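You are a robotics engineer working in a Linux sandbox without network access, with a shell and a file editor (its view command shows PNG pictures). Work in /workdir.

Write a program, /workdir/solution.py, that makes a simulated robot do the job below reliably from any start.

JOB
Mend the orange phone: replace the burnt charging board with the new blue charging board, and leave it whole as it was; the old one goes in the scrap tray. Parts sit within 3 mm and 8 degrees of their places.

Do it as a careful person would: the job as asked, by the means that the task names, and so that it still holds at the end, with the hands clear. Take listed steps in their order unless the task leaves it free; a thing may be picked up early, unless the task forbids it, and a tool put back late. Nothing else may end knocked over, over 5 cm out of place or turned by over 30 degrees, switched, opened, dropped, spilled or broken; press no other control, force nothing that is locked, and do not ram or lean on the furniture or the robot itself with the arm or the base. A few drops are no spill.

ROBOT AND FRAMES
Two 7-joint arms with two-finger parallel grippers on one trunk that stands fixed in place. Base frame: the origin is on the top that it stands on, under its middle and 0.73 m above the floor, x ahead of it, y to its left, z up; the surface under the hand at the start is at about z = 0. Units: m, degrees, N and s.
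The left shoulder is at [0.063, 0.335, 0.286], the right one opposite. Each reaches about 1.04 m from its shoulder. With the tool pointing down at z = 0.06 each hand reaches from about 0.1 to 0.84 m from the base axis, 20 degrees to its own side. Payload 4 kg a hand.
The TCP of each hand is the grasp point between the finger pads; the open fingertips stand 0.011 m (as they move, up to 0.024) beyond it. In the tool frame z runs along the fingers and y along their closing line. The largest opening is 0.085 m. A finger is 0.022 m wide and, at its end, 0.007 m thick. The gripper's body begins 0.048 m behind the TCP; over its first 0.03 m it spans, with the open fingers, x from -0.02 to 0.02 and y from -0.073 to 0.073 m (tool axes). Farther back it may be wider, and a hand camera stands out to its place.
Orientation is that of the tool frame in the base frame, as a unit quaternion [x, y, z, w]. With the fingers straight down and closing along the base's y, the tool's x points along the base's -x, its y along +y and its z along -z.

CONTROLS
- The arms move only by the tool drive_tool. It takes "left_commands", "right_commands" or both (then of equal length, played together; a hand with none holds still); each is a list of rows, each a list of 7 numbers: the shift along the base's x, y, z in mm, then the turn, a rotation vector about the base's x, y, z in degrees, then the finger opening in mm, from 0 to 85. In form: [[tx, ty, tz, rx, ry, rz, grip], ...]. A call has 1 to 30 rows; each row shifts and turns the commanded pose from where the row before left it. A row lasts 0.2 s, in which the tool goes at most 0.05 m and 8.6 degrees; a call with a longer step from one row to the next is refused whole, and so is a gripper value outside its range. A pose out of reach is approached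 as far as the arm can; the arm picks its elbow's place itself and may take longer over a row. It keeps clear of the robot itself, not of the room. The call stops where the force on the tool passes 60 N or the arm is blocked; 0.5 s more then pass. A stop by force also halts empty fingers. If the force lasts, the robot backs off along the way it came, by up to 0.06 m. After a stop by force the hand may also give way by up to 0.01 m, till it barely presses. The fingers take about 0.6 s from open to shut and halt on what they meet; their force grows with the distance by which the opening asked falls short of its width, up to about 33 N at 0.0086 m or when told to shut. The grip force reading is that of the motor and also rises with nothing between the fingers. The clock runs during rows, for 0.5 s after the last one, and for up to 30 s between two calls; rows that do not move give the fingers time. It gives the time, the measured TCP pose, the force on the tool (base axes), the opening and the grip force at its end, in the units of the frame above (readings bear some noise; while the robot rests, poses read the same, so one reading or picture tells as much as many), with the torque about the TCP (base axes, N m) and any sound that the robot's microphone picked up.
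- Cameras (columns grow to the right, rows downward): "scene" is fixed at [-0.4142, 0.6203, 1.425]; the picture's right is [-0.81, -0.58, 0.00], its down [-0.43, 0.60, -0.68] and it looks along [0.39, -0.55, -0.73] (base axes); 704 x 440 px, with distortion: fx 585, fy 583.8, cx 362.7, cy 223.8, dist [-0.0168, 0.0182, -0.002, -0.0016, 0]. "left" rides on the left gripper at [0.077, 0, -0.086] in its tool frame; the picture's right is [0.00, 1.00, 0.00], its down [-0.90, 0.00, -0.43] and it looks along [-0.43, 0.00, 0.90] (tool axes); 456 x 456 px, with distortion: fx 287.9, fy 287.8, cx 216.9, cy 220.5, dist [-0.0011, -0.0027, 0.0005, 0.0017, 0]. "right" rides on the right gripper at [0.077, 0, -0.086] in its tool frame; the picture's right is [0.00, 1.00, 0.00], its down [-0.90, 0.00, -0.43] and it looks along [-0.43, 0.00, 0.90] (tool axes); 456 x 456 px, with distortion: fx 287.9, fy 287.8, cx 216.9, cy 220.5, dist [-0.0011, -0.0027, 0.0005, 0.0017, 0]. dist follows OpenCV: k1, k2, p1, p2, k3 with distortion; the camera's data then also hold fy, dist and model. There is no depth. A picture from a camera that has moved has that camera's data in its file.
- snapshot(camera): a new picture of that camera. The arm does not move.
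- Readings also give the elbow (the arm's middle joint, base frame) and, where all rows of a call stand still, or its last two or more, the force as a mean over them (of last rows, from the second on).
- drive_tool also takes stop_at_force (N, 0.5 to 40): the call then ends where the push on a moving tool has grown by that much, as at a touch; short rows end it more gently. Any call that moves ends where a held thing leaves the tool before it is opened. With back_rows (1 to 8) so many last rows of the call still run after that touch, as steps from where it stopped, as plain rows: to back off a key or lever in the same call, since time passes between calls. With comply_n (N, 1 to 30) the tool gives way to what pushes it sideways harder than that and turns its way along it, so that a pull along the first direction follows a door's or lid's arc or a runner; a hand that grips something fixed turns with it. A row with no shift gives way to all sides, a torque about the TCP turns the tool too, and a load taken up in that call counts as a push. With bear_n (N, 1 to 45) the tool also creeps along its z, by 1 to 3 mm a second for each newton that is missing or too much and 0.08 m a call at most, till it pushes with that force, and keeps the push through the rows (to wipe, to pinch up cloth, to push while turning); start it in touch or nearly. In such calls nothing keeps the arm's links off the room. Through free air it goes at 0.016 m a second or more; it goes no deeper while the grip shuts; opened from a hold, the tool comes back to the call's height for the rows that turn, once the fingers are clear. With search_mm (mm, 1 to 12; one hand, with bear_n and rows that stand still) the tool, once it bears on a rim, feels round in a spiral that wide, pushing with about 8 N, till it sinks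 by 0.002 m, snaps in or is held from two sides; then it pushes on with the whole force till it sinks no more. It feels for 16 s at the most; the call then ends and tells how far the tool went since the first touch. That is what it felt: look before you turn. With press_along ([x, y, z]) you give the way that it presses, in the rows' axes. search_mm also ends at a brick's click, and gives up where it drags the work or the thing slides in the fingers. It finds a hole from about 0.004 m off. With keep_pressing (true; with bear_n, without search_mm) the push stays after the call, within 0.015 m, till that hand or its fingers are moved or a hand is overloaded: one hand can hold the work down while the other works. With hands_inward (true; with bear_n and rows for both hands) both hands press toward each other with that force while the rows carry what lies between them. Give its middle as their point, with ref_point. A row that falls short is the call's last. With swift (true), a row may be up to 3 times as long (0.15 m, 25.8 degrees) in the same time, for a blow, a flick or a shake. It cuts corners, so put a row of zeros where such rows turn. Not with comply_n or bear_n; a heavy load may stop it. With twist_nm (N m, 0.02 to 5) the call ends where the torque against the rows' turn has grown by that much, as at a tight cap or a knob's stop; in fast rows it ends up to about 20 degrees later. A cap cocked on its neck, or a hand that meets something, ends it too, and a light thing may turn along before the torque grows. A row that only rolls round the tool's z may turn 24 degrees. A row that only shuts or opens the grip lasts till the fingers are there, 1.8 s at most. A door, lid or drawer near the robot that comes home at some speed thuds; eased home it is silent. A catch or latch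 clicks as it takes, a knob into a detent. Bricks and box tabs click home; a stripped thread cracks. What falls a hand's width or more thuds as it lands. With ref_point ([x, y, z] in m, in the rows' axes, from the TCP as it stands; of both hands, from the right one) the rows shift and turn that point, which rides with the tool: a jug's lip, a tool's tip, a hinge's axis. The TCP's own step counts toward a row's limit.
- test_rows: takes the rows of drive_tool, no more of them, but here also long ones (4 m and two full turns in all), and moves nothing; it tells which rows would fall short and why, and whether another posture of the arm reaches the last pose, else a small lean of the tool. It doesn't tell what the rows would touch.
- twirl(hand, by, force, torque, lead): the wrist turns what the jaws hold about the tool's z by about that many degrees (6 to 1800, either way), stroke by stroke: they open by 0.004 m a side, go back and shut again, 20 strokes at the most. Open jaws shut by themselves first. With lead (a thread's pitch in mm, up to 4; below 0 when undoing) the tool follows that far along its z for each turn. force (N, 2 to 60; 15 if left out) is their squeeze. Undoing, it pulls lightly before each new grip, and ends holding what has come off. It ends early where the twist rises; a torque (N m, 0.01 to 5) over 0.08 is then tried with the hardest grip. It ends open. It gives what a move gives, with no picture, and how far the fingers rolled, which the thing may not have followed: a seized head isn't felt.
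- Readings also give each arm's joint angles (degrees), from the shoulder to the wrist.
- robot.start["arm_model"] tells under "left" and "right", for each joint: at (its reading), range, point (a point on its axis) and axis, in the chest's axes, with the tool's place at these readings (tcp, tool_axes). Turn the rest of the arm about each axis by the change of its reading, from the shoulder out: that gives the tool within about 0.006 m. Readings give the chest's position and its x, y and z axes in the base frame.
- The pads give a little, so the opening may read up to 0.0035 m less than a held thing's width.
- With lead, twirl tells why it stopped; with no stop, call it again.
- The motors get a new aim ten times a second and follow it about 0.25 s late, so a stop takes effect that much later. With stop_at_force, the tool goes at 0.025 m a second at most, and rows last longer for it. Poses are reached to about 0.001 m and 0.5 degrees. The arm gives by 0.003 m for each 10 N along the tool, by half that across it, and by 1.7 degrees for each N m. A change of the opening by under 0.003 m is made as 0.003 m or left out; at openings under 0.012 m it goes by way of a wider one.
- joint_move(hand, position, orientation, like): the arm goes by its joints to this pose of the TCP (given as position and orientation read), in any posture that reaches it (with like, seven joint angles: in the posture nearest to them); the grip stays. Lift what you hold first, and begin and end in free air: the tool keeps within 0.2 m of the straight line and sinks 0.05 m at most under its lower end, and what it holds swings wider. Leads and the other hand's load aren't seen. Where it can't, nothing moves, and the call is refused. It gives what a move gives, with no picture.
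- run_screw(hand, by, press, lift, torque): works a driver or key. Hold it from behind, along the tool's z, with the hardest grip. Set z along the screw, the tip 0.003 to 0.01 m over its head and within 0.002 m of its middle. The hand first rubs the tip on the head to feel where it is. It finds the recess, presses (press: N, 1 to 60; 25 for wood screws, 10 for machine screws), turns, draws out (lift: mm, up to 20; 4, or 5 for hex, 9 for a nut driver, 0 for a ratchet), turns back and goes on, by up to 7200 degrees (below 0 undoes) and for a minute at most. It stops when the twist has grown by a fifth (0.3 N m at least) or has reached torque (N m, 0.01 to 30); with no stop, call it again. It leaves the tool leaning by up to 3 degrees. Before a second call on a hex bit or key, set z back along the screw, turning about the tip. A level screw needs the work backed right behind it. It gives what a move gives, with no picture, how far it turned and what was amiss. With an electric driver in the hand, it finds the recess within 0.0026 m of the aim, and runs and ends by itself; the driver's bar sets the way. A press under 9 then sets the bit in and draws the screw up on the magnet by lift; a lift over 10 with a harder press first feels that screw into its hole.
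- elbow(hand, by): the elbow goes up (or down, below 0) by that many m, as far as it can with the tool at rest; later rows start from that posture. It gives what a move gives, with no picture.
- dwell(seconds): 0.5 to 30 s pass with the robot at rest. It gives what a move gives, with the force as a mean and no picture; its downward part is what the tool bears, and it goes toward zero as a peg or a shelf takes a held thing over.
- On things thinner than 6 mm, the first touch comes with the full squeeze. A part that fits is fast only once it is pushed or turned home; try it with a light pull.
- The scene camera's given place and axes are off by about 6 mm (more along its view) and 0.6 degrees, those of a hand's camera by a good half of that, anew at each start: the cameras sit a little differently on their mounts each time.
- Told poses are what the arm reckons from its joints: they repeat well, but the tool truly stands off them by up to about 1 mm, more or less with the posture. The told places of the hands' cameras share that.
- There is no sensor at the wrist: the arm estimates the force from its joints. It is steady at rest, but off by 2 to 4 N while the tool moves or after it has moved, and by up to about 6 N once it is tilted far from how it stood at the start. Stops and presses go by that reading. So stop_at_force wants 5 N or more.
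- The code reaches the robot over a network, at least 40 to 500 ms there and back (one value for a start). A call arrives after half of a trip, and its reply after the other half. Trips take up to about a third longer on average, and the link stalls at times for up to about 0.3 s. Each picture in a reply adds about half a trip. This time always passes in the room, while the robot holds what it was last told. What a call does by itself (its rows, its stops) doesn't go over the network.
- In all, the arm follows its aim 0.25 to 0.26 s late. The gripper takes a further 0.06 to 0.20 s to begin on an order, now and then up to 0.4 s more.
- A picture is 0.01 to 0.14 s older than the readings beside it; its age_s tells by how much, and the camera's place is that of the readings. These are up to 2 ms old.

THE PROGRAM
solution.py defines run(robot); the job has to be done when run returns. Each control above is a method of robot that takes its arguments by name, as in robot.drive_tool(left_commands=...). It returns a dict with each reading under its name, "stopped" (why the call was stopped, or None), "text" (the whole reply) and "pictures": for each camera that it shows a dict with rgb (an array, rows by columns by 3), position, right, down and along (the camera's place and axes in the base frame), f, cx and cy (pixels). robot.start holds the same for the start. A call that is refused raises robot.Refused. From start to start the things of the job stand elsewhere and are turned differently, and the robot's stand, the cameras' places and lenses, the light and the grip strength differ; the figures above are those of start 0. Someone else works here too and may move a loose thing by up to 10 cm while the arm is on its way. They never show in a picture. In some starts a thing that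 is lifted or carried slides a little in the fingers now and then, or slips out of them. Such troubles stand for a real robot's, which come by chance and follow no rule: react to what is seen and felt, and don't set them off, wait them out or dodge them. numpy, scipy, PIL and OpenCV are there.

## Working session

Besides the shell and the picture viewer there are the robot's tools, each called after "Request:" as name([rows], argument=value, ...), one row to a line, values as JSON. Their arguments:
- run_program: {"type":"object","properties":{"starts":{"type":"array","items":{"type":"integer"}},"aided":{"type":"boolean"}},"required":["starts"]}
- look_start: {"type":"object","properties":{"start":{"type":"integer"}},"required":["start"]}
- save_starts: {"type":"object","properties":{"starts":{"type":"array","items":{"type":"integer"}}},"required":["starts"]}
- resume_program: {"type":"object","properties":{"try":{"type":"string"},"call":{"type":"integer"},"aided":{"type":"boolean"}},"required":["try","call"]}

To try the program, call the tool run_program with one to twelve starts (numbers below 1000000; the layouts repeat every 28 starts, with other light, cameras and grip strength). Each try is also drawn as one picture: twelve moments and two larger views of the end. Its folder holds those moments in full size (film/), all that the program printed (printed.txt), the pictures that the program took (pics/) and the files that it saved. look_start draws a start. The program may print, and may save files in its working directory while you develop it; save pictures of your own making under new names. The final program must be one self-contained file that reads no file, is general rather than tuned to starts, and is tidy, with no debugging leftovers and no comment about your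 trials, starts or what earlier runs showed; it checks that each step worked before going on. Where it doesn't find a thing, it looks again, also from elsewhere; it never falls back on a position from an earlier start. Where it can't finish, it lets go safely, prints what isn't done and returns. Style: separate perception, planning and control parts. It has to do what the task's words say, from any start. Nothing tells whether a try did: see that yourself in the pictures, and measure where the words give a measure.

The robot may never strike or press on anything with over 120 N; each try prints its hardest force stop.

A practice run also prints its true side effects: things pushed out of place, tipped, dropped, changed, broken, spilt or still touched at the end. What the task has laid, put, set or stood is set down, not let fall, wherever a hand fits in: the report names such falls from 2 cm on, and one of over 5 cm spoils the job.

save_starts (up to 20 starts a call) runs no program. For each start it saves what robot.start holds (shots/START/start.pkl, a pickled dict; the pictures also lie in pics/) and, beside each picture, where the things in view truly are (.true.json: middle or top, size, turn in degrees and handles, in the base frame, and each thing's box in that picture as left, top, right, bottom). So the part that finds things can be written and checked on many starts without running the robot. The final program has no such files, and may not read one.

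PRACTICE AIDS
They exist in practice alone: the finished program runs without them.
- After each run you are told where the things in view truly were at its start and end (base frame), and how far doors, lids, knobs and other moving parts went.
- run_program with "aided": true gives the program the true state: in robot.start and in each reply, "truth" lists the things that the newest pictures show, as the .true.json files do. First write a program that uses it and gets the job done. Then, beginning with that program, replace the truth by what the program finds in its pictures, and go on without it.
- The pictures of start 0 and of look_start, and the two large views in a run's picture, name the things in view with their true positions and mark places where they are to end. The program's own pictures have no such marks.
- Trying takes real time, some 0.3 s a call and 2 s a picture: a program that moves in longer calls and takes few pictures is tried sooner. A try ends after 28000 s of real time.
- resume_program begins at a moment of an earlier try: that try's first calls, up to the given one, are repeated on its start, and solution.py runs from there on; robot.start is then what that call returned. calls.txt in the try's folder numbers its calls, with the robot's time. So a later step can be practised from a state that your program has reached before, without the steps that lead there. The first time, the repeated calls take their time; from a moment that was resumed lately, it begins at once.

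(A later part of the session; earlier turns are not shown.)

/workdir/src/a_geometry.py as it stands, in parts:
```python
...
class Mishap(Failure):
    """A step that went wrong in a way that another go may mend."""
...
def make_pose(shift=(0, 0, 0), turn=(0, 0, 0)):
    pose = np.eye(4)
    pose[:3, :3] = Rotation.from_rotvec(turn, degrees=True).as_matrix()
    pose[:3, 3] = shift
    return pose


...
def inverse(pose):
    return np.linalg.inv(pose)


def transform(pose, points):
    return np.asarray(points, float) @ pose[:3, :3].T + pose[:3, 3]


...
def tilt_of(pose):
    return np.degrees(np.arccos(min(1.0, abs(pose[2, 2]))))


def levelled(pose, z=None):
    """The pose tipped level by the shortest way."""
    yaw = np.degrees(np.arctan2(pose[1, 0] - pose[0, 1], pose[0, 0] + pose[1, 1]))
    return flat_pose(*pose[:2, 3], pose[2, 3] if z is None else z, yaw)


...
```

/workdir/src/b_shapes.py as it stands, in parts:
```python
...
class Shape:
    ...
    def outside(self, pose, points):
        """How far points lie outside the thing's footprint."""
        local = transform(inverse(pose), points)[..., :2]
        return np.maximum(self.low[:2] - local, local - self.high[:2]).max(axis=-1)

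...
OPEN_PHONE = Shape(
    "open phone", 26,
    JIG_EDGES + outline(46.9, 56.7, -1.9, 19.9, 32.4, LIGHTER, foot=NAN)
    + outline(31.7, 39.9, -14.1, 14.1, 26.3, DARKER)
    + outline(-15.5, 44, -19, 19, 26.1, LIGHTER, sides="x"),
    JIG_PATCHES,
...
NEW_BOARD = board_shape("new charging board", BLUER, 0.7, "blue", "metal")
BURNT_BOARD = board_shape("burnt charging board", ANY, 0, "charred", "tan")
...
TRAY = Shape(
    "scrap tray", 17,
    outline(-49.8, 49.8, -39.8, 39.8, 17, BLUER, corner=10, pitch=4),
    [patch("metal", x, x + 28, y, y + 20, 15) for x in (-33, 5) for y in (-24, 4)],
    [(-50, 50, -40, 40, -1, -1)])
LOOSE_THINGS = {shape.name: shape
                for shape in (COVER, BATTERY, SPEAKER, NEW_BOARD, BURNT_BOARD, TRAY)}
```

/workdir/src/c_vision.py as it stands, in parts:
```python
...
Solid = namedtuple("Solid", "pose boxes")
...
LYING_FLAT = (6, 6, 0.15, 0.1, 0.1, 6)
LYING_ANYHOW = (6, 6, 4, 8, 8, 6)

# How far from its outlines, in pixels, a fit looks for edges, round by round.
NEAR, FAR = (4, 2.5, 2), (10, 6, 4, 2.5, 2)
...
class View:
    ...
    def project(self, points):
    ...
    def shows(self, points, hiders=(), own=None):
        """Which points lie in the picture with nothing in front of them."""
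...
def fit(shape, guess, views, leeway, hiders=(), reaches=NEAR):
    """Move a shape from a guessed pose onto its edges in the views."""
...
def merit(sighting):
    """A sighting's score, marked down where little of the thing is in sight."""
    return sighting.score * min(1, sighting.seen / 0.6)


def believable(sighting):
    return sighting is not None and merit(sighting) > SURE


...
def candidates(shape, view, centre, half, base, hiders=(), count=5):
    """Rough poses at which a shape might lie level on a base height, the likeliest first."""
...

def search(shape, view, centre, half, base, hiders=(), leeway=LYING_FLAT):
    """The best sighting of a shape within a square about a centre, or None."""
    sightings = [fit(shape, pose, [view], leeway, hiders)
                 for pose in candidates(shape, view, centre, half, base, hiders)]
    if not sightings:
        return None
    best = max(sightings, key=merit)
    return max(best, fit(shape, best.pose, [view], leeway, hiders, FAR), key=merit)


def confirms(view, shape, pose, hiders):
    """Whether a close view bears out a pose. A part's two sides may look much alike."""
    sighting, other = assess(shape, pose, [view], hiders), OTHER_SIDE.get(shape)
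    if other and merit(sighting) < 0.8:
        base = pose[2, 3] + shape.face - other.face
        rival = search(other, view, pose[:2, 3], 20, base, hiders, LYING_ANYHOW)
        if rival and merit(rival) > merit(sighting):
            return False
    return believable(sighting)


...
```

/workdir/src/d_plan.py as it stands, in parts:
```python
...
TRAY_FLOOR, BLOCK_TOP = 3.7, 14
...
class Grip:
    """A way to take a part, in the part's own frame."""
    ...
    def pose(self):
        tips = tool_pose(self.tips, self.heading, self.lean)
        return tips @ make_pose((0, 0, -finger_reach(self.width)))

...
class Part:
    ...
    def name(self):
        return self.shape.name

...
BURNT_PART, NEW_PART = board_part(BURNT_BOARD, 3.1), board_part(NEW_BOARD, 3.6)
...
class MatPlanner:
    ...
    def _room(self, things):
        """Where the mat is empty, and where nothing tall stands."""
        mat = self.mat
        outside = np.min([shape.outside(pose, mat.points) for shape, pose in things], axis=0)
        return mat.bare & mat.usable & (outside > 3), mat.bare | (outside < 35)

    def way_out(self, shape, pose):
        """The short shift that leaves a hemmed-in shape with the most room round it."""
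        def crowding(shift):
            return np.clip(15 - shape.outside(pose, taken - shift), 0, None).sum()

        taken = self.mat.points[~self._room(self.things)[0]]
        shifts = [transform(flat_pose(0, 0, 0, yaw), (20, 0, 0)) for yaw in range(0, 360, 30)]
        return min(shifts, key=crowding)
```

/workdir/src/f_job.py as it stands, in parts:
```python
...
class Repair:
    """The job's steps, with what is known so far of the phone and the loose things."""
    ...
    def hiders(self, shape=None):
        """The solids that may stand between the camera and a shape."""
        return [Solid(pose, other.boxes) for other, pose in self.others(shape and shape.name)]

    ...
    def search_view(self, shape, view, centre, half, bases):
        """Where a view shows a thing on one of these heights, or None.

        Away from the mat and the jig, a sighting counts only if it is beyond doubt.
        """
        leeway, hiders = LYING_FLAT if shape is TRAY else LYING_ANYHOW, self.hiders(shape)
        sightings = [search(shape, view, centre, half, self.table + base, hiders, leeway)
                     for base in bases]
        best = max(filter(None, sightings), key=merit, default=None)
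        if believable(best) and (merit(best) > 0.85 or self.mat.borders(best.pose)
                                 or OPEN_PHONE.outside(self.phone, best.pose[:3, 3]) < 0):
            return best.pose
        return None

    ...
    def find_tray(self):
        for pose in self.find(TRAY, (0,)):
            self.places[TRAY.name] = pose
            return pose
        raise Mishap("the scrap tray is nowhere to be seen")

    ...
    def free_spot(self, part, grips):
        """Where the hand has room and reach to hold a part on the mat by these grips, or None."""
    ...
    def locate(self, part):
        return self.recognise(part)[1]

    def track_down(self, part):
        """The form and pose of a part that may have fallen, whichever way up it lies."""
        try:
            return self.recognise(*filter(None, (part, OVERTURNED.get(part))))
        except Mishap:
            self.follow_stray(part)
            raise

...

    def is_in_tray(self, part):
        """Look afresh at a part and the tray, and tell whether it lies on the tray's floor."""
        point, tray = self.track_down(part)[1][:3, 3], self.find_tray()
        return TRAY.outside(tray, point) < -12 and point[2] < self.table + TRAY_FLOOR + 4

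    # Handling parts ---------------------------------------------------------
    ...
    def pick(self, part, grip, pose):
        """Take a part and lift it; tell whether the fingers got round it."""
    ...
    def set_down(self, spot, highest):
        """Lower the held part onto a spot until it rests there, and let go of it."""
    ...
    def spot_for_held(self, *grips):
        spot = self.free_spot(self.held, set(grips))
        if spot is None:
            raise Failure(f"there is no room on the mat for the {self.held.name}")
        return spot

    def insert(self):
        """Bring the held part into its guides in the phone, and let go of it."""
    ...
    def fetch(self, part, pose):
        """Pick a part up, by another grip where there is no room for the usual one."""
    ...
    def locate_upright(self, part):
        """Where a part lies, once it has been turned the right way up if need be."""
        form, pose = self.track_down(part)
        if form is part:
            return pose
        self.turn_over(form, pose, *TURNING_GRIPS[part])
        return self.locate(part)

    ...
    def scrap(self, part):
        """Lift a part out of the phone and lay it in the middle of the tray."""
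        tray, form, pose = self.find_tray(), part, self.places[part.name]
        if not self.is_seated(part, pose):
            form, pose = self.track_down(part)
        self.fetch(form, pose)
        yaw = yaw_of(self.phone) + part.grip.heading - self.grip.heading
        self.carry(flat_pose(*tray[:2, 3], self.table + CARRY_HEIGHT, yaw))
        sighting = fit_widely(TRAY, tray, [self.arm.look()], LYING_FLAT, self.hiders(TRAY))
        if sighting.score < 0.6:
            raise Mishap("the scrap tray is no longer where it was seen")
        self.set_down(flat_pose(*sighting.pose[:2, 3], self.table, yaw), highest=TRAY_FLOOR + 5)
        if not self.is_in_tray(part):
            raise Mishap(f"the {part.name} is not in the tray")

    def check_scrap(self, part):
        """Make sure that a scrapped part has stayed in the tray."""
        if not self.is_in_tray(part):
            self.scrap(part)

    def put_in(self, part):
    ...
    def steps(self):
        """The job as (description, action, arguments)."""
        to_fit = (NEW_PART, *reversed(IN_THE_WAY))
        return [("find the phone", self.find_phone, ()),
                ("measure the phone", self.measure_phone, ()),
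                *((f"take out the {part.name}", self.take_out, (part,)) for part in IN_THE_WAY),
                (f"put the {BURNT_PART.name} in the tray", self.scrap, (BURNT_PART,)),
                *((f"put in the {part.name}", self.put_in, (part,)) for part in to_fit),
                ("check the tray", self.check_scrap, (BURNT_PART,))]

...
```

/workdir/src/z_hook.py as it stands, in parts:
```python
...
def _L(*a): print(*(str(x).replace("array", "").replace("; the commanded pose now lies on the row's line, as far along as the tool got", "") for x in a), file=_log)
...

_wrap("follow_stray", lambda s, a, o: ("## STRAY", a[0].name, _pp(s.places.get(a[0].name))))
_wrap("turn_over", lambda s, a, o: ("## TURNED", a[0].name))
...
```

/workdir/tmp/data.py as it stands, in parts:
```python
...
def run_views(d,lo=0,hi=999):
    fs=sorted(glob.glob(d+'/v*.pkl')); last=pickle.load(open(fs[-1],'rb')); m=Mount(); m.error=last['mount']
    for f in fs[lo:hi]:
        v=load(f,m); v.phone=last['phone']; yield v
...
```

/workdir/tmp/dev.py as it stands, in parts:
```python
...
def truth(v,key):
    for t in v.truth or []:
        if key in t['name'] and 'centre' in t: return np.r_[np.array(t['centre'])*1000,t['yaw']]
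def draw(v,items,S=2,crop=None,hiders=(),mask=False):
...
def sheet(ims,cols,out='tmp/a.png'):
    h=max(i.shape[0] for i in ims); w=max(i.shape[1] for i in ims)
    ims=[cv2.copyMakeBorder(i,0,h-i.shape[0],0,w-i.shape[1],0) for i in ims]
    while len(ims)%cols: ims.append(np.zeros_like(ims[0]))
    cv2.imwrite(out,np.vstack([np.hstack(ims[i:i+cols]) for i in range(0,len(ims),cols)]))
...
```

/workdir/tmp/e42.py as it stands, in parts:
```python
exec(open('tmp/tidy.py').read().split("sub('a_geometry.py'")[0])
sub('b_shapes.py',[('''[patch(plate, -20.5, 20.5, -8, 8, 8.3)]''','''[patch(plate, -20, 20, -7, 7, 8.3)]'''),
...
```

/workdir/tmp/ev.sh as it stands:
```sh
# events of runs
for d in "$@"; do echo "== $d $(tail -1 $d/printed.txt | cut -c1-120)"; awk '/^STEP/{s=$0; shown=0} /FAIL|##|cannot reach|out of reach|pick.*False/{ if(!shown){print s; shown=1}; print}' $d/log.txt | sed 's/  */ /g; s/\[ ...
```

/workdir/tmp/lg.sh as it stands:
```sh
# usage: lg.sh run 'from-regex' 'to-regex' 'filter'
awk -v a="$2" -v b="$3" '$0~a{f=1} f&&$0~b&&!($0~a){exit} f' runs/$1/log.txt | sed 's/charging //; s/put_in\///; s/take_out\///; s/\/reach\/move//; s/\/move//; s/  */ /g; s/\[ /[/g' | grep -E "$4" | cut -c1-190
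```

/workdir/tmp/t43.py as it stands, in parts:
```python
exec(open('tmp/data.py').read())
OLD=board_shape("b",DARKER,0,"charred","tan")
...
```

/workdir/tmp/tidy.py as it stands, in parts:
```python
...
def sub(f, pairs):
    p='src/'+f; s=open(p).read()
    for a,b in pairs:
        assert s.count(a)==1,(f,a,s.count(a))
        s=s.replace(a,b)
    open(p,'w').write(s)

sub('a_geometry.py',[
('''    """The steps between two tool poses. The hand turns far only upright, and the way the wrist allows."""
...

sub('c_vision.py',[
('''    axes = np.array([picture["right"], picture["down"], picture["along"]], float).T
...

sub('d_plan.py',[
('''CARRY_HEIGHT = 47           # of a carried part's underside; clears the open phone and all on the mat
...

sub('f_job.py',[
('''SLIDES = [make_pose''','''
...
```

```bash
cd /workdir; N=16 W=120 sh tmp/ev.sh runs/040_start12[4-7] runs/040_start130 | sed 's/burnt board/B/; s/follow_stray//; s/!! FAIL//'; cat > tmp/look40.py <<'EOF'
exec(open('tmp/data.py').read())
# the best (most central, close) view of each resting state of a part
ims=[]; key=sys.argv[2]
for d in sorted(glob.glob(sys.argv[1])):
    states=[]
    for v in run_views(d,24,int(sys.argv[3])):
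        t=next((t for t in v.truth or [] if key in t['name'] and 'centre' in t),None)
        if t is None or v.d['held'] or 'inspect' not in v.d['tag']: continue
        c=np.array(t['centre'])*1000
        if t.get('tilt',0)<3 and c[2]<9 or t.get('tilt',0)<1 and c[2]>29 or key!='burnt' and t.get('tilt',0)<3: continue
        u=v.project(c); q=np.linalg.norm(u-(217,200))+200*(not v.shows(c[None])[0])
        if not states or np.linalg.norm(c-states[-1][0])>4: states.append([c,q,v,t,u])
        elif q<states[-1][1]: states[-1]=[c,q,v,t,u]
    for c,q,v,t,u in states[:int(sys.argv[4])]:
        im=draw(v,[],S=2,crop=(u[0],u[1],60)); cv2.rectangle(im,(0,0),(240,20),(0,0,0),-1); cv2.putText(im,f"{d[-3:]} {v.name[-7:-4]} t{t.get('tilt',0)} z{c[2]:.0f}",(3,15),0,0.55,(255,255,255),1); ims.append(im)
sheet(ims,5)
EOF
python tmp/look40.py 'runs/040_*' burnt 80 4
```

```text
== runs/040_start124 The phone is mended.
STEP scrap B
 ## FORCED DROP B [146.2 -273.95 46.96 -0.23 -0.25 -0.12]
  pick the B slipped out of the fingers
 ## FORCED DROP B [211.79 -245.54 47.45 -0.57 0.06 0.04]
  scrap the B slipped out of the fingers
 >> track_down ('## FOUND', 'B', 'upright', ([186., -268., 26., -2., 0., 7.]))
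 >> pick ('B', False, (-2.4, 6.5, 3.1), 90)
STEP put_in new board
 ## FORCED DROP new board [146.68 -273.98 45.97 0.01 -0.16 -0.04]
  put_in the new board slipped out of the fingers
 >> track_down ('## FOUND', 'new board', 'upright', ([152., -272., 30., 10., 13., 1.]))
 ## FORCED DROP new board [146.51 -273.25 46.41 0.25 -0.15 -0.2 ]
  put_in the new board slipped out of the fingers
 >> track_down ('## FOUND', 'new board', 'upright', ([152., -270., 32., 4., 10., 1.]))
== runs/040_start125 Stopped: the burnt charging board is nowhere to be seen. Not done: put the burnt charging board in the tray; put in the 
STEP scrap B
 ## FORCED DROP B [146.61 -273.7 31.36 -0.58 0.22 -0.12]
  pick the B slipped out of the fingers
 ## FORCED DROP B [216.95 -152.88 46.23 -0.57 0.14 0.12]
  scrap the B slipped out of the fingers
 >>  ('## STRAY', 'B', ([197.81, -214.85, -0.93, 0. , 0. , 0. ]))
  track_down the B is nowhere to be seen
 >> draw_clear ('## DRAG', 'B', ([197.81, -214.85, -0.93, 0. , 0. , 0. ]), ([180.49, -204.85]))
 >>  ('## STRAY', 'B', ([180.49, -204.85, -0.93, 0. , 0. , 0. ]))
  track_down the B is nowhere to be seen
 >> draw_clear ('## DRAG', 'B', ([185.81, -214.85, -0.93, 0. , 0. , 0. ]), ([175.81, -197.53]))
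 >>  ('## STRAY', 'B', ([175.81, -197.53, -0.93, 0. , 0. , 0. ]))
  track_down the B is nowhere to be seen
 >> draw_clear ('## DRAG', 'B', ([176.81, -208.85, -0.93, 0. , 0. , 0. ]), ([166.81, -191.53]))
 >>  ('## STRAY', 'B', ([166.81, -191.53, -0.93, 0. , 0. , 0. ]))
  track_down the B is nowhere to be seen
== runs/040_start126 Stopped: the burnt charging board is nowhere to be seen. Not done: put the burnt charging board in the tray; put in the 
STEP scrap B
 >> pick ('B', False, (-2.4, 6.5, 3.1), 90)
  scrap the fingers missed the B
 ## FORCED DROP B [173.53 -224.75 47.43 0.24 0.01 0.12]
  scrap the B slipped out of the fingers
 >> track_down ('## FOUND', 'B', 'upright', ([155., -263., 28., -8., 13., 14.]))
 >> pick ('B', False, (-2.4, 6.5, 3.1), 90)
 >> pick ('B', False, (-2.4, 9, 3), 90)
 146 t315 scrap/fetch/pick/move p[157.8 -261.9 76.6] h-28.9 F[-1.4 1. -1.4] o20.4 ["row 16 (row 16: the arm would meet t
 >> pick ('B', False, (-2.4, 6.5, 3.1), 270)
 155 t364 scrap/fetch/pick/move p[156.5 -258.8 75.7] h-28.6 F[-1.1 -1. -1.5] o17.3 ["row 16 (row 16: the arm would meet 
 >> pick ('B', False, (-2.4, 9, 3), 270)
  scrap the B is nowhere to be seen
 >> track_down ('## FOUND', 'B', 'upright', ([155., -264., 29., -10., 13., 6.]))
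 >> pick ('B', False, (-2.4, 6.5, 3.1), 90)
 >> pick ('B', False, (-2.4, 9, 3), 90)
== runs/040_start127 Stopped: the scrap tray is nowhere to be seen. Not done: put the burnt charging board in the tray; put in the new chargi
STEP scrap B
 ## FORCED DROP B [112.04 -168.13 47.32 0.39 0.42 -0.12]
  scrap the B slipped out of the fingers
 ## FORCED DROP B [113.53 -167.22 48.12 0.07 0.17 0.12]
  scrap the B slipped out of the fingers
 >> pick ('B', False, (-2.4, 6.5, 3.1), 90)
 >> draw_clear ('## DRAG', 'B', ([140.48, -162.04, 3.61, -3.94, -0. , 0. ]), ([160.48, -162.04]))
 >> pick ('B', False, (-2.4, 9, 3), 90)
 >> draw_clear ('## DRAG', 'B', ([157.88, -163.04, 3.61, -3.86, -0. , -0.03]), ([177.88, -163.04]))
 >> pick ('B', False, (-2.4, 6.5, 3.1), 270)
 >> draw_clear ('## DRAG', 'B', ([176.18, -164.17, 3.61, -3.85, 0. , 0. ]), ([196.18, -164.17]))
 >> pick ('B', False, (-2.4, 9, 3), 270)
 >> draw_clear ('## DRAG', 'B', ([195.09, -165.4 , 3.59, -3.45, -0. , -0.02]), ([195.09, -185.4 ]))
  scrap the fingers cannot get round the B
 >> pick ('B', False, (-2.4, 6.5, 3.1), 90)
 >> draw_clear ('## DRAG', 'B', ([195.97, -185.32, 3.61, -3.14, 0. , -0.02]), ([213.29, -195.32]))
== runs/040_start130 Stopped: the burnt charging board is nowhere to be seen. Not done: put the burnt charging board in the tray; put in the 
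STEP scrap B
 ## FORCED DROP B [216.27 -150.09 47.25 -0.07 -0.17 0.12]
  scrap the B slipped out of the fingers
 ## FORCED DROP B [228.43 -130.49 47.65 -0.72 -0.27 -0.44]
  scrap the B slipped out of the fingers
 >>  ('## STRAY', 'B', ([216.06, -160.78, -0.23, 0. , 0. , 0. ]))
  track_down the B is nowhere to be seen
 >> draw_clear ('## DRAG', 'B', ([216.06, -160.78, -0.23, 0. , 0. , 0. ]), ([216.06, -140.78]))
 >>  ('## STRAY', 'B', ([216.06, -140.78, -0.23, 0. , 0. , 0. ]))
  track_down the B is nowhere to be seen
 >> draw_clear ('## DRAG', 'B', ([216.06, -151.78, -0.23, 0. , 0. , 0. ]), ([216.06, -131.78]))
 >>  ('## STRAY', 'B', ([216.06, -131.78, -0.23, 0. , 0. , 0. ]))
  track_down the B is nowhere to be seen
 >>  ('## STRAY', 'B', ([177.06, -127.78, -0.23, 0. , 0. , 0. ]))
  track_down the B is nowhere to be seen
 >>  ('## STRAY', 'B', ([144.06, -127.78, -0.23, 0. , 0. , 0. ]))
```

View /workdir/tmp/a.png

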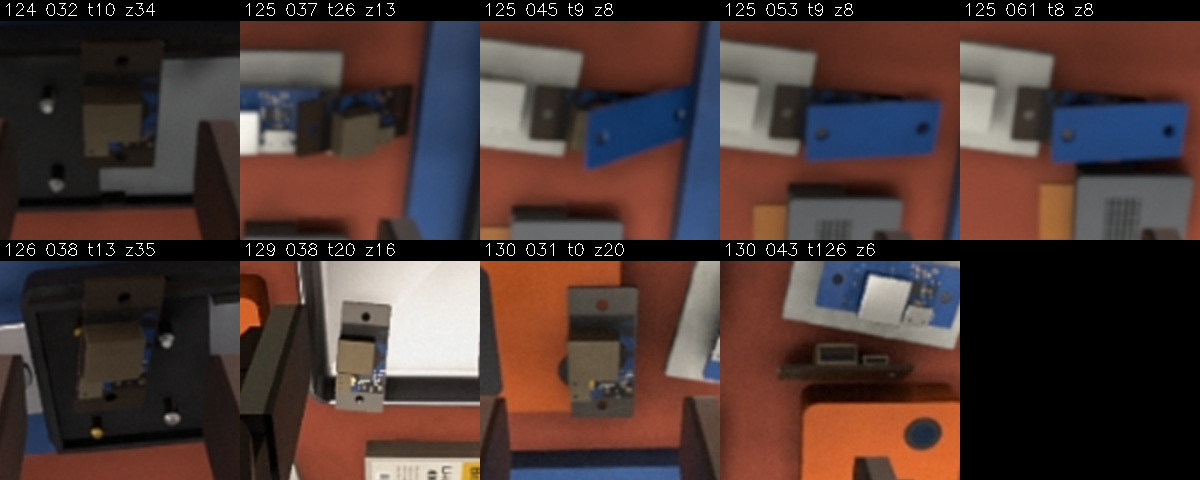

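```bash
cd /workdir && sh tmp/lg.sh 040_start126 'STEP scrap' 'FORCED' 'pick|>>' | cut -c1-170 | head -24; echo; sh tmp/lg.sh 040_start129 'STEP scrap' 'FORCED' 'pick' | cut -c1-170 | head -8; echo; sh tmp/lg.sh 040_start126 'FORCED DROP burnt' 'row 16' 'pick|>>' | cut -c1-150 | head -24
```

```text
 >> search_view ('scrap tray', ([264.5 , -64.29, -0.84, 90.27, 0. , 0. ]))
 94 t184 scrap/fetch/pick p[144.1 -265.8 76. ] h90.2 F[-0.6 0.4 -0.9] o21.1 
 95 t185 scrap/fetch/pick/descend p[144. -266. 67.8] h90.2 F[-0.6 0.5 -1.1] o21.1 
 96 t186 scrap/fetch/pick/descend p[144.4 -266.3 63.8] h90.3 F[-0.7 0.6 -1.3] o21.1 
 97 t189 scrap/fetch/pick/lower p[144.1 -266.9 53.7] h90.3 F[-1.3 0.1 -2. ] o21.1 
 98 t190 scrap/fetch/pick/set_fingers/rest p[146.3 -267.7 58. ] h90.6 F[1.3 1.1 4.5] o0.0 
 99 t192 scrap/fetch/pick/set_fingers/rest p[146.1 -267.5 57.9] h90.6 F[-1.3 0.5 -1.5] o24.1 
 >> pick ('burnt board', False, (-2.4, 6.5, 3.1), 90)
 >> inspect ('burnt board', ([146.41, -274.57, 25.19, -0.01, 0.01, 0. ]), 'seat', ([0.09, 0.6 , -0.07, -0.23, -0.08, -0.08]))
 >> search_view ('scrap tray', ([264.31, -64.46, -0.79, 90.3 , -0.01, -0. ]))
 107 t207 scrap/fetch/pick p[144. -265.4 75.7] h90.3 F[0.1 0.9 -2.3] o20.7 
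 108 t208 scrap/fetch/pick/descend p[143.8 -265.9 68.9] h90.3 F[-0.3 0.8 -2.1] o20.7 
 109 t210 scrap/fetch/pick/descend p[144.1 -266.7 62.8] h90.2 F[-0.8 0.8 -0.9] o20.7 
 110 t212 scrap/fetch/pick/lower p[143.9 -266.3 52.7] h90.2 F[-1.9 -0.3 -1. ] o20.7 
 111 t214 scrap/fetch/pick/set_fingers/rest p[143.5 -267. 54.1] h90.3 F[-1.6 -0.2 1.2] o14.3 
 112 t216 scrap/fetch/pick/lift/carry p[143.4 -266.1 76.5] h90.2 F[-0.5 1. -2.1] o14.3 
 >> pick ('burnt board', True, (-2.4, 6.5, 3.1), 90)

 136 t248 scrap/fetch/pick p[144.3 -266.5 76.3] h90.4 F[0.8 1.7 -0.1] o21.1 
 137 t250 scrap/fetch/pick/descend p[144.2 -266.5 69.1] h90.3 F[0.4 1.9 0.4] o21.1 
 138 t251 scrap/fetch/pick/descend p[144. -266.8 63. ] h90.2 F[0.4 0.9 0.3] o21.1 
 139 t253 scrap/fetch/pick/lower p[144.4 -267.1 53.5] h90.2 F[-0.1 1.1 0.3] o21.1 
 140 t257 scrap/fetch/pick/set_fingers/rest p[144.3 -266.9 54.9] h89.9 F[-1.2 0.3 1.8] o14.3 
 141 t259 scrap/fetch/pick/lift/carry p[143.8 -267.4 76.5] h90.0 F[0.4 1.5 -2.2] o17.0 

 >> search_view ('scrap tray', ([264.14, -64.93, -0.93, -89.87, -0.02, -0.01]))
 >> search_view ('burnt board', None)
 >> inspect ('burnt board', None, 'seat', None)
 >> search_view ('burnt board', None)
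 >> inspect ('burnt board', None, 'seat', None)
 >> search_view ('burnt board', ([154.63, -265.63, 26.27, -10.93, 12.07, 5.85]))
 >> inspect ('burnt board', ([155.13, -262.6 , 27.97, -7.93, 12.51, 14.11]), 'seat', ([8.84, 12.54, 2.72, -8.17, 12.4 , 14.04]))
 >> track_down ('## FOUND', 'burnt board', 'upright', ([155., -263., 28., -8., 13., 14.]))
 128 t283 scrap/fetch/pick p[159.2 -260.4 76.2] h80.2 F[-0.8 0.2 -0.9] o20.4 
 129 t284 scrap/fetch/pick/descend p[162. -264.5 72.4] h80.2 F[-2.4 -0.1 0. ] o20.4 
 130 t286 scrap/fetch/pick/descend p[160.3 -264.5 66.3] h80.2 F[-1.8 -0.1 -0.5] o20.4 
 131 t288 scrap/fetch/pick/lower p[159.9 -262.3 59.9] h79.7 F[-0.5 1.1 3.4] o20.7 
 >> pick ('burnt board', False, (-2.4, 6.5, 3.1), 90)
 >> search_view ('burnt board', ([154.98, -264.98, 27.91, -9.67, 11.91, 6.11]))
 >> inspect ('burnt board', ([155.15, -262.93, 27.79, -7.65, 11.88, 13.62]), 'seat', ([8.86, 12.21, 2.53, -7.88, 11.78, 13.55]))
 137 t300 scrap/fetch/pick p[159.3 -260. 76.4] h79.8 F[-0.9 -0.2 -0.6] o17.7 
 138 t301 scrap/fetch/pick/descend p[161.2 -263.5 71.2] h79.8 F[-1.2 0.3 0. ] o17.7 
 139 t303 scrap/fetch/pick/descend p[161. -263.4 66.1] h79.3 F[-1.1 0.9 -0.6] o17.7 
 140 t305 scrap/fetch/pick/lower p[159.6 -262. 60.3] h79.3 F[-0.9 -0.3 3.6] o17.7 
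 >> pick ('burnt board', False, (-2.4, 9, 3), 90)
 >> inspect ('burnt board', ([155.07, -266.76, 26.65, -9.82, 12.85, 5.69]), 'seat', ([8.77, 8.38, 1.4 , -10.05, 12.75, 5.62]))
```

```bash
cd /workdir && python - <<'EOF'
import glob,re,numpy as np
J=[]
for f in sorted(glob.glob('runs/0[23]*/log.txt')+glob.glob('runs/040*/log.txt')):
    L=open(f).read().split('\n')
    for a,b in zip(L,L[1:]):
        if 'scrap/fetch/pick/lower' in a and 'set_fingers' in b:
            p=[np.array(re.search(r'p\[(.*?)\]',x).group(1).split(),float) for x in (a,b)]
            J.append((f[5:17],*(p[1]-p[0]).round(1),float(re.search(r' o([\d.]+)',b).group(1)))); break
z=np.array([j[3] for j in J]); print(len(J),np.percentile(z,[0,10,50,90,100])); print([j for j in J if j[3]>2.2 or abs(j[4]-13.9)>2])
EOF
cat > tmp/t44.py <<'EOF'
exec(open('tmp/data.py').read())
LEAN=[t for a in (-35,-20,20,35) for t in ((a,0,0),(0,a,0))]
def lean_search(s,v,c,half,b,H):
    face=make_pose((0,0,s.face))
    G=[p@face@make_pose(turn=t)@inverse(face) for p in candidates(s,v,c,half,b,H,count=2) for t in LEAN]
    return max((fit(s,g,[v],LYING_ANYHOW,H,FAR) for g in G),key=merit,default=None)
def f(r,c):
    if r is None: return '-'
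    e=np.linalg.norm(transform(r.pose,(0,0,4.3))[:2]-c[:2])
    return f"{merit(r):.2f} e{e:2.0f} dz{transform(r.pose,(0,0,4.3))[2]-c[2]:3.0f} t{tilt_of(r.pose):2.0f}"
for d,key,s,lo,hi,n in (('040_start125','burnt',BURNT_BOARD,29,39,4),('038_start128','new blue',NEW_BOARD,29,60,5),('040_start126','burnt',BURNT_BOARD,50,110,5),('040_start129','burnt',BURNT_BOARD,34,40,3)):
    k=0
    for v in run_views('runs/'+d,lo,hi):
        t=next((t for t in v.truth or [] if key in t['name'] and 'centre' in t),None)
        if t is None or 'inspect' not in v.d['tag'] or t.get('tilt',0)<8: continue
        c=truth(v,key); H=[Solid(v.phone,OPEN_PHONE.boxes)]+[Solid(P,LOOSE_THINGS[m].boxes) for m,P in v.d['places'].items() if m!=s.name]
        B=(0,14) if c[2]<25 else (26,); t0=time.time()
        a=max(filter(None,[search(s,v,c[:2],20,b,H,LYING_ANYHOW) for b in B]),key=merit,default=None); t1=time.time()
        b=max(filter(None,[lean_search(s,v,c[:2],20,b,H) for b in B]),key=merit,default=None)
        print(d,v.name[-7:-4],f"true t{t['tilt']} z{c[2]:.0f}",f(a,c),f(b,c),f"{t1-t0:.1f} {time.time()-t1:.1f}",sep=' | '); k+=1
        if k==n: break
EOF
timeout 500 python tmp/t44.py
```

```text
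102 [0.5 1.  1.5 1.9 4.3]
[('020_start38/', np.float64(0.2), np.float64(-0.1), np.float64(2.3), 14.4), ('040_start126', np.float64(2.2), np.float64(-0.8), np.float64(4.3), 0.0)]
040_start125 | 036 | true t26 z13 | 0.49 e27 dz  3 t 5 | 0.59 e14 dz-11 t40 | 0.4 1.2
040_start125 | 037 | true t26 z13 | 0.45 e29 dz-10 t 8 | 0.60 e31 dz -4 t24 | 0.5 1.3
038_start128 | 037 | true t27 z14 | 0.42 e30 dz  4 t 9 | 0.43 e44 dz  6 t 8 | 0.3 0.7
038_start128 | 042 | true t27 z14 | 0.49 e 1 dz  3 t18 | 0.58 e 1 dz  1 t25 | 0.3 0.7
038_start128 | 043 | true t27 z14 | 0.55 e 5 dz  1 t 5 | 0.42 e44 dz  6 t 8 | 0.3 0.7
038_start128 | 048 | true t27 z14 | 0.52 e 1 dz  3 t18 | 0.53 e 1 dz  1 t25 | 0.3 0.7
038_start128 | 049 | true t27 z14 | 0.56 e 4 dz  2 t 6 | 0.40 e26 dz  7 t21 | 0.3 0.7
040_start126 | 051 | true t13 z35 | 0.58 e19 dz -7 t 4 | 0.79 e 4 dz -6 t 9 | 0.3 0.7
040_start126 | 052 | true t13 z35 | 0.57 e 3 dz -9 t 7 | 0.84 e 1 dz -2 t19 | 0.3 0.7
040_start126 | 053 | true t13 z35 | 0.56 e 2 dz -9 t12 | 0.82 e 1 dz -3 t14 | 0.3 0.7
040_start126 | 054 | true t13 z35 | 0.59 e 3 dz -9 t 9 | 0.82 e 1 dz -3 t18 | 0.3 0.7
040_start126 | 055 | true t13 z35 | 0.58 e12 dz  1 t 4 | 0.84 e 0 dz -3 t17 | 0.3 0.6
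040_start129 | 038 | true t20 z16 | 0.82 e 0 dz -7 t 8 | 0.94 e 1 dz  0 t20 | 0.6 1.4
```

```bash
cd /workdir && cat > tmp/e43.py <<'EOF'
exec(open('tmp/tidy.py').read().split("sub('a_geometry.py'")[0])
sub('c_vision.py',[('''# How far from its outlines, in pixels''','''# Ways in which a fallen thing may lean on another.
LEANINGS = [make_pose(turn=turn) for angle in (-35, -20, 20, 35)
            for turn in ((angle, 0, 0), (0, angle, 0))]

# How far from its outlines, in pixels'''),
('''    best = max(sightings, key=merit)
    return max(best, fit(shape, best.pose, [view], leeway, hiders, FAR), key=merit)
''','''    best = max(sightings, key=merit)
    guesses = [best.pose]
    if leeway == LYING_ANYHOW and not believable(best):
        guesses += [levelled(best.pose) @ leaning for leaning in LEANINGS]
    return max(best, *(fit(shape, pose, [view], leeway, hiders, FAR) for pose in guesses),
               key=merit)
''')])
sub('d_plan.py',[('''        taken = self.mat.points[~self._room(self.things)[0]]
''','''        tray = dict(self.things).get(TRAY)
        if tray is not None and TRAY.outside(tray, pose[:3, 3]) < 0:
            return (tray - pose)[:3, 3] * (1, 1, 0)
        taken = self.mat.points[~self._room(self.things)[0]]
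''')])
sub('f_job.py',[('''    def is_in_tray(self, part):
        """Look afresh at a part and the tray, and tell whether it lies on the tray's floor."""
        point, tray = self.track_down(part)[1][:3, 3], self.find_tray()
        return TRAY.outside(tray, point) < -12 and point[2] < self.table + TRAY_FLOOR + 4
''','''    def is_in(self, tray, pose):
        """Whether a part at this pose lies on the tray's floor."""
        return TRAY.outside(tray, pose[:3, 3]) < -12 and pose[2, 3] < self.table + TRAY_FLOOR + 4
'''),
('''        """Lift a part out of the phone and lay it in the middle of the tray."""
''','''        """Lay a part in the middle of the tray, unless it is seen to lie in there already."""
'''),
('''            form, pose = self.track_down(part)
        self.fetch(form, pose)
''','''            form, pose = self.track_down(part)
            if self.is_in(tray, pose):
                return
        self.fetch(form, pose)
'''),
('''        if not self.is_in_tray(part):
            raise Mishap(f"the {part.name} is not in the tray")

    def check_scrap(self, part):
        """Make sure that a scrapped part has stayed in the tray."""
        if not self.is_in_tray(part):
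            self.scrap(part)
''','''        _, pose = self.track_down(part)
        if not self.is_in(self.find_tray(), pose):
            raise Mishap(f"the {part.name} is not in the tray")
'''),
('''("check the tray", self.check_scrap,''','''("check the tray", self.scrap,''')])
EOF
python tmp/e43.py; sed -i 's/^    b=max.*//; s/b=max(filter(None,\[lean_search.*/b=None/' tmp/t44.py; timeout 300 python tmp/t44.py | cut -d'|' -f1-4
```

```text
040_start125 | 036 | true t26 z13 | 0.49 e27 dz  3 t 5 
040_start125 | 037 | true t26 z13 | 0.60 e31 dz -4 t24 
038_start128 | 037 | true t27 z14 | 0.43 e29 dz  5 t 9 
038_start128 | 042 | true t27 z14 | 0.72 e 1 dz  1 t26 
038_start128 | 043 | true t27 z14 | 0.55 e 5 dz  1 t 5 
038_start128 | 048 | true t27 z14 | 0.70 e 1 dz  1 t26 
038_start128 | 049 | true t27 z14 | 0.56 e 4 dz  2 t 6 
040_start126 | 051 | true t13 z35 | 0.58 e19 dz -7 t 4 
040_start126 | 052 | true t13 z35 | 0.57 e 3 dz -9 t 7 
040_start126 | 053 | true t13 z35 | 0.56 e 2 dz -9 t12 
040_start126 | 054 | true t13 z35 | 0.59 e 3 dz -9 t 9 
040_start126 | 055 | true t13 z35 | 0.71 e20 dz 13 t27 
040_start129 | 038 | true t20 z16 | 0.82 e 0 dz -7 t 8 
```

```bash
cd /workdir && cat > tmp/e44.py <<'EOF'
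exec(open('tmp/tidy.py').read().split("sub('a_geometry.py'")[0])
s=open('src/c_vision.py').read()
a=s.index('def search(shape'); b=s.index('def confirms(')
s=s[:a]+'''def search(shape, view, centre, half, base, hiders=(), leeway=LYING_FLAT, leanings=()):
    """The best sighting of a shape within a square about a centre, or None.

    The leanings are tried where nothing that lies about level is believable.
    """
    def best_of(guesses, reaches):
        first = max((fit(shape, guess, [view], leeway, hiders, reaches) for guess in guesses),
                    key=merit)
        return max(first, fit(shape, first.pose, [view], leeway, hiders, FAR), key=merit)

    poses = candidates(shape, view, centre, half, base, hiders)
    if not poses:
        return None
    best = best_of(poses, NEAR)
    if believable(best) or not leanings:
        return best
    return max(best, best_of([pose @ lean for pose in poses[:4] for lean in leanings], FAR),
               key=merit)


'''+s[b:]
open('src/c_vision.py','w').write(s)
sub('f_job.py',[('''        leeway, hiders = LYING_FLAT if shape is TRAY else LYING_ANYHOW, self.hiders(shape)
        sightings = [search(shape, view, centre, half, self.table + base, hiders, leeway)
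                     for base in bases]
''','''        ways = (LYING_FLAT, ()) if shape is TRAY else (LYING_ANYHOW, LEANINGS)
        sightings = [search(shape, view, centre, half, self.table + base, self.hiders(shape), *ways)
                     for base in bases]
''')])
EOF
python tmp/e44.py; sed -i 's/b,H,LYING_ANYHOW) for/b,H,LYING_ANYHOW,LEANINGS) for/' tmp/t44.py; timeout 300 python tmp/t44.py | cut -d'|' -f1-4; sh build.sh final; awk 'length>100' solution.py; sed -i 's/^DROP_SEED, DROP_MAX, DROP_PARTS = .*/DROP_SEED, DROP_MAX, DROP_PARTS = 1, 2, ("new",)\nATTEMPTS = 7/' src/z_hook.py; sh build.sh
```

```text
040_start125 | 036 | true t26 z13 | 0.57 e15 dz-11 t35 
040_start125 | 037 | true t26 z13 | 0.60 e31 dz -2 t24 
038_start128 | 037 | true t27 z14 | 0.42 e30 dz  4 t 9 
038_start128 | 042 | true t27 z14 | 0.58 e 1 dz  1 t25 
038_start128 | 043 | true t27 z14 | 0.55 e 5 dz  1 t 5 
038_start128 | 048 | true t27 z14 | 0.54 e 1 dz  1 t25 
038_start128 | 049 | true t27 z14 | 0.56 e 4 dz  2 t 6 
040_start126 | 051 | true t13 z35 | 0.78 e 2 dz -4 t14 
040_start126 | 052 | true t13 z35 | 0.84 e 1 dz -2 t19 
040_start126 | 053 | true t13 z35 | 0.83 e 0 dz -4 t17 
040_start126 | 054 | true t13 z35 | 0.82 e 1 dz -3 t18 
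040_start126 | 055 | true t13 z35 | 0.85 e 0 dz -3 t17 
040_start129 | 038 | true t20 z16 | 0.82 e 0 dz -7 t 8 
1580 solution.py
1672 solution.py
```

```bash
cd /workdir && cat >> src/z_hook.py <<'EOF'

FLIP = True
def _flip(self, part):
    G1, G2 = Grip((-2.4, 3, 8), 13.9, 8, heading=90, lean=38), Grip((18, 0, 23), 19, 8, lean=-66)
    self.fetch(part, self.locate(part)); self.set_down(self.spot_for_held(self.grip, G1), 3)
    pose = self.locate(part)
    if not self.pick(part, G1, pose): _L("  ## NO FLIP"); return
    spot = self.free_spot(part, {G2})
    if spot is None: _L("  ## NO FLIP"); return
    self.set_down(spot @ G2.pose @ self.hold, 8); self.places[part.name] = spot
    _L("  ## FLIPPED")
_steps0 = Repair.steps
def _steps(self):
    s = _steps0(self)
    if FLIP: s.insert(6, ("flip", _flip.__get__(self), (NEW_PART,)))
    return s
Repair.steps = _steps
EOF
sed -i 's/^DROP_CHANCE = .*/DROP_CHANCE = 0.0/' src/z_hook.py; sh build.sh
```

```text
1689 solution.py
```

Request:
run_program(starts=[124,125,127,133], aided=true)

```text
start 124: the program ran to its end; ended at 663 s after 332 calls; force stops 0; side effects: none; picture: runs/041_start124/film.png
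truly, at the start (base frame, m): new blue charging board middle [0.207, -0.168, 0.018], turned -109.0 degrees; orange back cover middle [0.195, -0.275, 0.034], turned -90.0 degrees; scrap top [0.32, -0.196, 0.004], turned -63.0 degrees; leaflet middle [0.538, -0.155, 0.133], turned -89.0 degrees; green round cell middle [0.242, -0.496, 0.037], turned -90.0 degrees; green round cell middle [0.242, -0.54, 0.037], turned -90.0 degrees; green round cell middle [0.242, -0.584, 0.037], turned -90.0 degrees; green round cell middle [0.198, -0.496, 0.037], turned -90.0 degrees; leaflet middle [0.464, -0.73, 0.133], turned -90.0 degrees; green round cell middle [0.198, -0.54, 0.037], turned -90.0 degrees; wooden cell block middle [0.22, -0.54, 0.008], turned -90.0 degrees; brass nozzle middle [0.42, 0.13, 0.019], turned -90.0 degrees; scrap tray middle [0.32, -0.196, 0.009], turned -63.0 degrees; knurled ring nut middle [0.33, 0.145, 0.014], turned -90.0 degrees; perforated heat guard middle [0.42, 0.215, 0.016], turned -90.0 degrees; steel barrel middle [0.24, 0.085, 0.037], turned -90.0 degrees
truly, at the end (base frame, m): orange back cover middle [0.195, -0.275, 0.034], turned -90.0 degrees; burnt charging board middle [0.321, -0.198, 0.008], turned -90.0 degrees; scrap top [0.32, -0.196, 0.004], turned -63.0 degrees; scrap tray middle [0.32, -0.196, 0.009], turned -63.0 degrees; white rest block middle [0.207, -0.168, 0.007], turned -109.0 degrees; leaflet middle [0.538, -0.155, 0.133], turned -89.0 degrees; steel barrel middle [0.24, 0.085, 0.037], turned -90.0 degrees; green round cell middle [0.242, -0.496, 0.037], turned -90.0 degrees; green round cell middle [0.198, -0.496, 0.037], turned -90.0 degrees; green round cell middle [0.242, -0.584, 0.037], turned -90.0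 degrees; green round cell middle [0.242, -0.54, 0.037], turned -90.0 degrees; green round cell middle [0.198, -0.584, 0.037], turned -90.0 degrees; knurled ring nut middle [0.33, 0.145, 0.014], turned -90.0 degrees; green round cell middle [0.198, -0.54, 0.037], turned -90.0 degrees; leaflet middle [0.464, -0.73, 0.133], turned -90.0 degrees; mica sleeve middle [0.24, 0.155, 0.025], turned -90.0 degrees
Trying again: the new charging board needs a fresh grip.
The phone is mended.

start 125: the program ran to its end; ended at 1099 s after 348 calls; force stops 0; side effects: none; picture: runs/041_start125/film.png
truly, at the start (base frame, m): new blue charging board middle [0.202, -0.174, 0.018], turned -91.0 degrees; orange back cover middle [0.195, -0.275, 0.034], turned -90.0 degrees; scrap top [0.265, -0.065, 0.004], turned -90.0 degrees; leaflet middle [0.488, -0.14, 0.133], turned -74.0 degrees; leaflet middle [0.464, -0.73, 0.133], turned -90.0 degrees; brass nozzle middle [0.42, 0.13, 0.019], turned -90.0 degrees; green round cell middle [0.242, -0.54, 0.037], turned -90.0 degrees; green round cell middle [0.242, -0.496, 0.037], turned -90.0 degrees; green round cell middle [0.242, -0.584, 0.037], turned -90.0 degrees; perforated heat guard middle [0.42, 0.215, 0.016], turned -90.0 degrees; knurled ring nut middle [0.33, 0.145, 0.014], turned -90.0 degrees; wooden cell block middle [0.22, -0.54, 0.008], turned -90.0 degrees; leaflet middle [0.584, 0.34, 0.133], turned -90.0 degrees; scrap tray middle [0.265, -0.065, 0.009], turned -90.0 degrees; orange insulating ring middle [0.33, 0.225, 0.004], turned -90.0 degrees
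truly, at the end (base frame, m): new blue charging board middle [0.334, -0.093, 0.004], turned 23.0 degrees; thick battery pack middle [0.266, -0.178, 0.005], turned -90.0 degrees; speaker module middle [0.132, -0.185, 0.006], turned 0.0 degrees; orange back cover middle [0.147, -0.102, 0.008], turned -90.0 degrees; burnt charging board middle [0.265, -0.067, 0.008], turned -90.0 degrees; scrap top [0.265, -0.065, 0.004], turned -90.0 degrees; leaflet middle [0.488, -0.14, 0.133], turned -74.0 degrees; scrap tray middle [0.265, -0.065, 0.009], turned -90.0 degrees; white rest block middle [0.202, -0.174, 0.007], turned -91.0 degrees; steel barrel middle [0.24, 0.085, 0.037], turned -90.0 degrees; knurled ring nut middle [0.33, 0.145, 0.014], turned -90.0 degrees; mica sleeve middle [0.24, 0.155, 0.025], turned -90.0 degrees; orange insulating ring middle [0.33, 0.225, 0.004], turned -90.0 degrees; ceramic heating core middle [0.24, 0.225, 0.032], turned -90.0 degrees; green round cell middle [0.242, -0.584, 0.037], turned -90.0 degrees; green round cell middle [0.242, -0.54, 0.037], turned -90.0 degrees
Trying again: something lies where the new charging board was to go.
Trying again: the new charging board is nowhere to be seen.
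Trying again: the new charging board is nowhere to be seen.
Trying again: the new charging board is nowhere to be seen.
Trying again: the new charging board is nowhere to be seen.
Trying again: the new charging board is nowhere to be seen.
Trying again: the new charging board is nowhere to be seen.
Stopped: the new charging board is nowhere to be seen. Not done: put in the new charging board; put in the speaker module; put in the battery; put in the back cover; check the tray.

start 127: the program ran to its end; ended at 1194 s after 423 calls; force stops 0; side effects: none; picture: runs/041_start127/film.png
truly, at the start (base frame, m): new blue charging board middle [0.242, -0.174, 0.018], turned -95.0 degrees; orange back cover middle [0.195, -0.275, 0.034], turned -90.0 degrees; scrap top [0.113, -0.168, 0.004], turned 4.0 degrees; leaflet middle [0.428, -0.127, 0.133], turned -84.0 degrees; leaflet middle [0.464, -0.73, 0.133], turned -90.0 degrees; green round cell middle [0.242, -0.54, 0.037], turned -90.0 degrees; green round cell middle [0.242, -0.496, 0.037], turned -90.0 degrees; green round cell middle [0.198, -0.496, 0.037], turned -90.0 degrees; wooden cell block middle [0.22, -0.54, 0.008], turned -90.0 degrees; steel barrel middle [0.24, 0.085, 0.037], turned -90.0 degrees; white rest block middle [0.242, -0.174, 0.007], turned -95.0 degrees; brass nozzle middle [0.42, 0.13, 0.019], turned -90.0 degrees; knurled ring nut middle [0.33, 0.145, 0.014], turned -90.0 degrees; mica sleeve middle [0.24, 0.155, 0.025], turned -90.0 degrees; scrap tray middle [0.113, -0.168, 0.009], turned 4.0 degrees; perforated heat guard middle [0.42, 0.215, 0.016], turned -90.0 degrees
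truly, at the end (base frame, m): orange back cover middle [0.195, -0.275, 0.034], turned -90.0 degrees; burnt charging board middle [0.114, -0.169, 0.008], turned -90.0 degrees; scrap top [0.113, -0.168, 0.004], turned 4.0 degrees; scrap tray middle [0.113, -0.168, 0.009], turned 4.0 degrees; white rest block middle [0.242, -0.174, 0.007], turned -95.0 degrees; steel barrel middle [0.24, 0.085, 0.037], turned -90.0 degrees; leaflet middle [0.428, -0.127, 0.133], turned -84.0 degrees; yellow cell spacer middle [0.065, -0.48, 0.011], turned -90.0 degrees; green round cell middle [0.242, -0.584, 0.037], turned -90.0 degrees; green round cell middle [0.242, -0.54, 0.037], turned -90.0 degrees; green round cell middle [0.198, -0.584, 0.037], turned -90.0 degrees; green round cell middle [0.198, -0.496, 0.037], turned -90.0 degrees; green round cell middle [0.198, -0.54, 0.037], turned -90.0 degrees; green round cell middle [0.242, -0.496, 0.037], turned -90.0 degrees; leaflet middle [0.464, -0.73, 0.133], turned -90.0 degrees; wooden cell block middle [0.22, -0.54, 0.008], turned -90.0 degrees
Trying again: the new charging board is nowhere to be seen.
Trying again: the new charging board is nowhere to be seen.
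Trying again: the new charging board is nowhere to be seen.
Trying again: the new charging board is nowhere to be seen.
Trying again: the new charging board is nowhere to be seen.
Trying again: the new charging board needs a fresh grip.
The phone is mended.

start 133: the program ran to its end; ended at 646 s after 333 calls; force stops 0; side effects: none; picture: runs/041_start133/film.png
truly, at the start (base frame, m): new blue charging board middle [0.24, -0.142, 0.018], turned -80.0 degrees; orange back cover middle [0.195, -0.275, 0.034], turned -90.0 degrees; scrap top [0.14, -0.16, 0.004], turned 64.0 degrees; leaflet middle [0.509, -0.144, 0.133], turned -100.0 degrees; leaflet middle [0.464, -0.73, 0.133], turned -90.0 degrees; green round cell middle [0.242, -0.496, 0.037], turned -90.0 degrees; green round cell middle [0.242, -0.54, 0.037], turned -90.0 degrees; green round cell middle [0.242, -0.584, 0.037], turned -90.0 degrees; brass nozzle middle [0.42, 0.13, 0.019], turned -90.0 degrees; green round cell middle [0.198, -0.496, 0.037], turned -90.0 degrees; green round cell middle [0.198, -0.54, 0.037], turned -90.0 degrees; wooden cell block middle [0.22, -0.54, 0.008], turned -90.0 degrees; green round cell middle [0.198, -0.584, 0.037], turned -90.0 degrees; perforated heat guard middle [0.42, 0.215, 0.016], turned -90.0 degrees; steel barrel middle [0.24, 0.085, 0.037], turned -90.0 degrees; leaflet middle [0.584, 0.34, 0.133], turned -90.0 degrees
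truly, at the end (base frame, m): orange back cover middle [0.195, -0.275, 0.034], turned -90.0 degrees; burnt charging board middle [0.139, -0.16, 0.008], turned -90.0 degrees; scrap top [0.14, -0.16, 0.004], turned 64.0 degrees; scrap tray middle [0.14, -0.16, 0.009], turned 64.0 degrees; white rest block middle [0.24, -0.142, 0.007], turned -80.0 degrees; green round cell middle [0.242, -0.584, 0.037], turned -90.0 degrees; green round cell middle [0.242, -0.54, 0.037], turned -90.0 degrees; green round cell middle [0.198, -0.584, 0.037], turned -90.0 degrees; leaflet middle [0.509, -0.144, 0.133], turned -100.0 degrees; green round cell middle [0.198, -0.54, 0.037], turned -90.0 degrees; yellow cell spacer middle [0.065, -0.48, 0.011], turned -90.0 degrees; green round cell middle [0.198, -0.496, 0.037], turned -90.0 degrees; green round cell middle [0.242, -0.496, 0.037], turned -90.0 degrees; leaflet middle [0.464, -0.73, 0.133], turned -90.0 degrees; wooden cell block middle [0.22, -0.54, 0.008], turned -90.0 degrees; brass nozzle middle [0.42, 0.13, 0.019], turned -90.0 degrees
Trying again: the new charging board needs a fresh grip.
The phone is mended.
```

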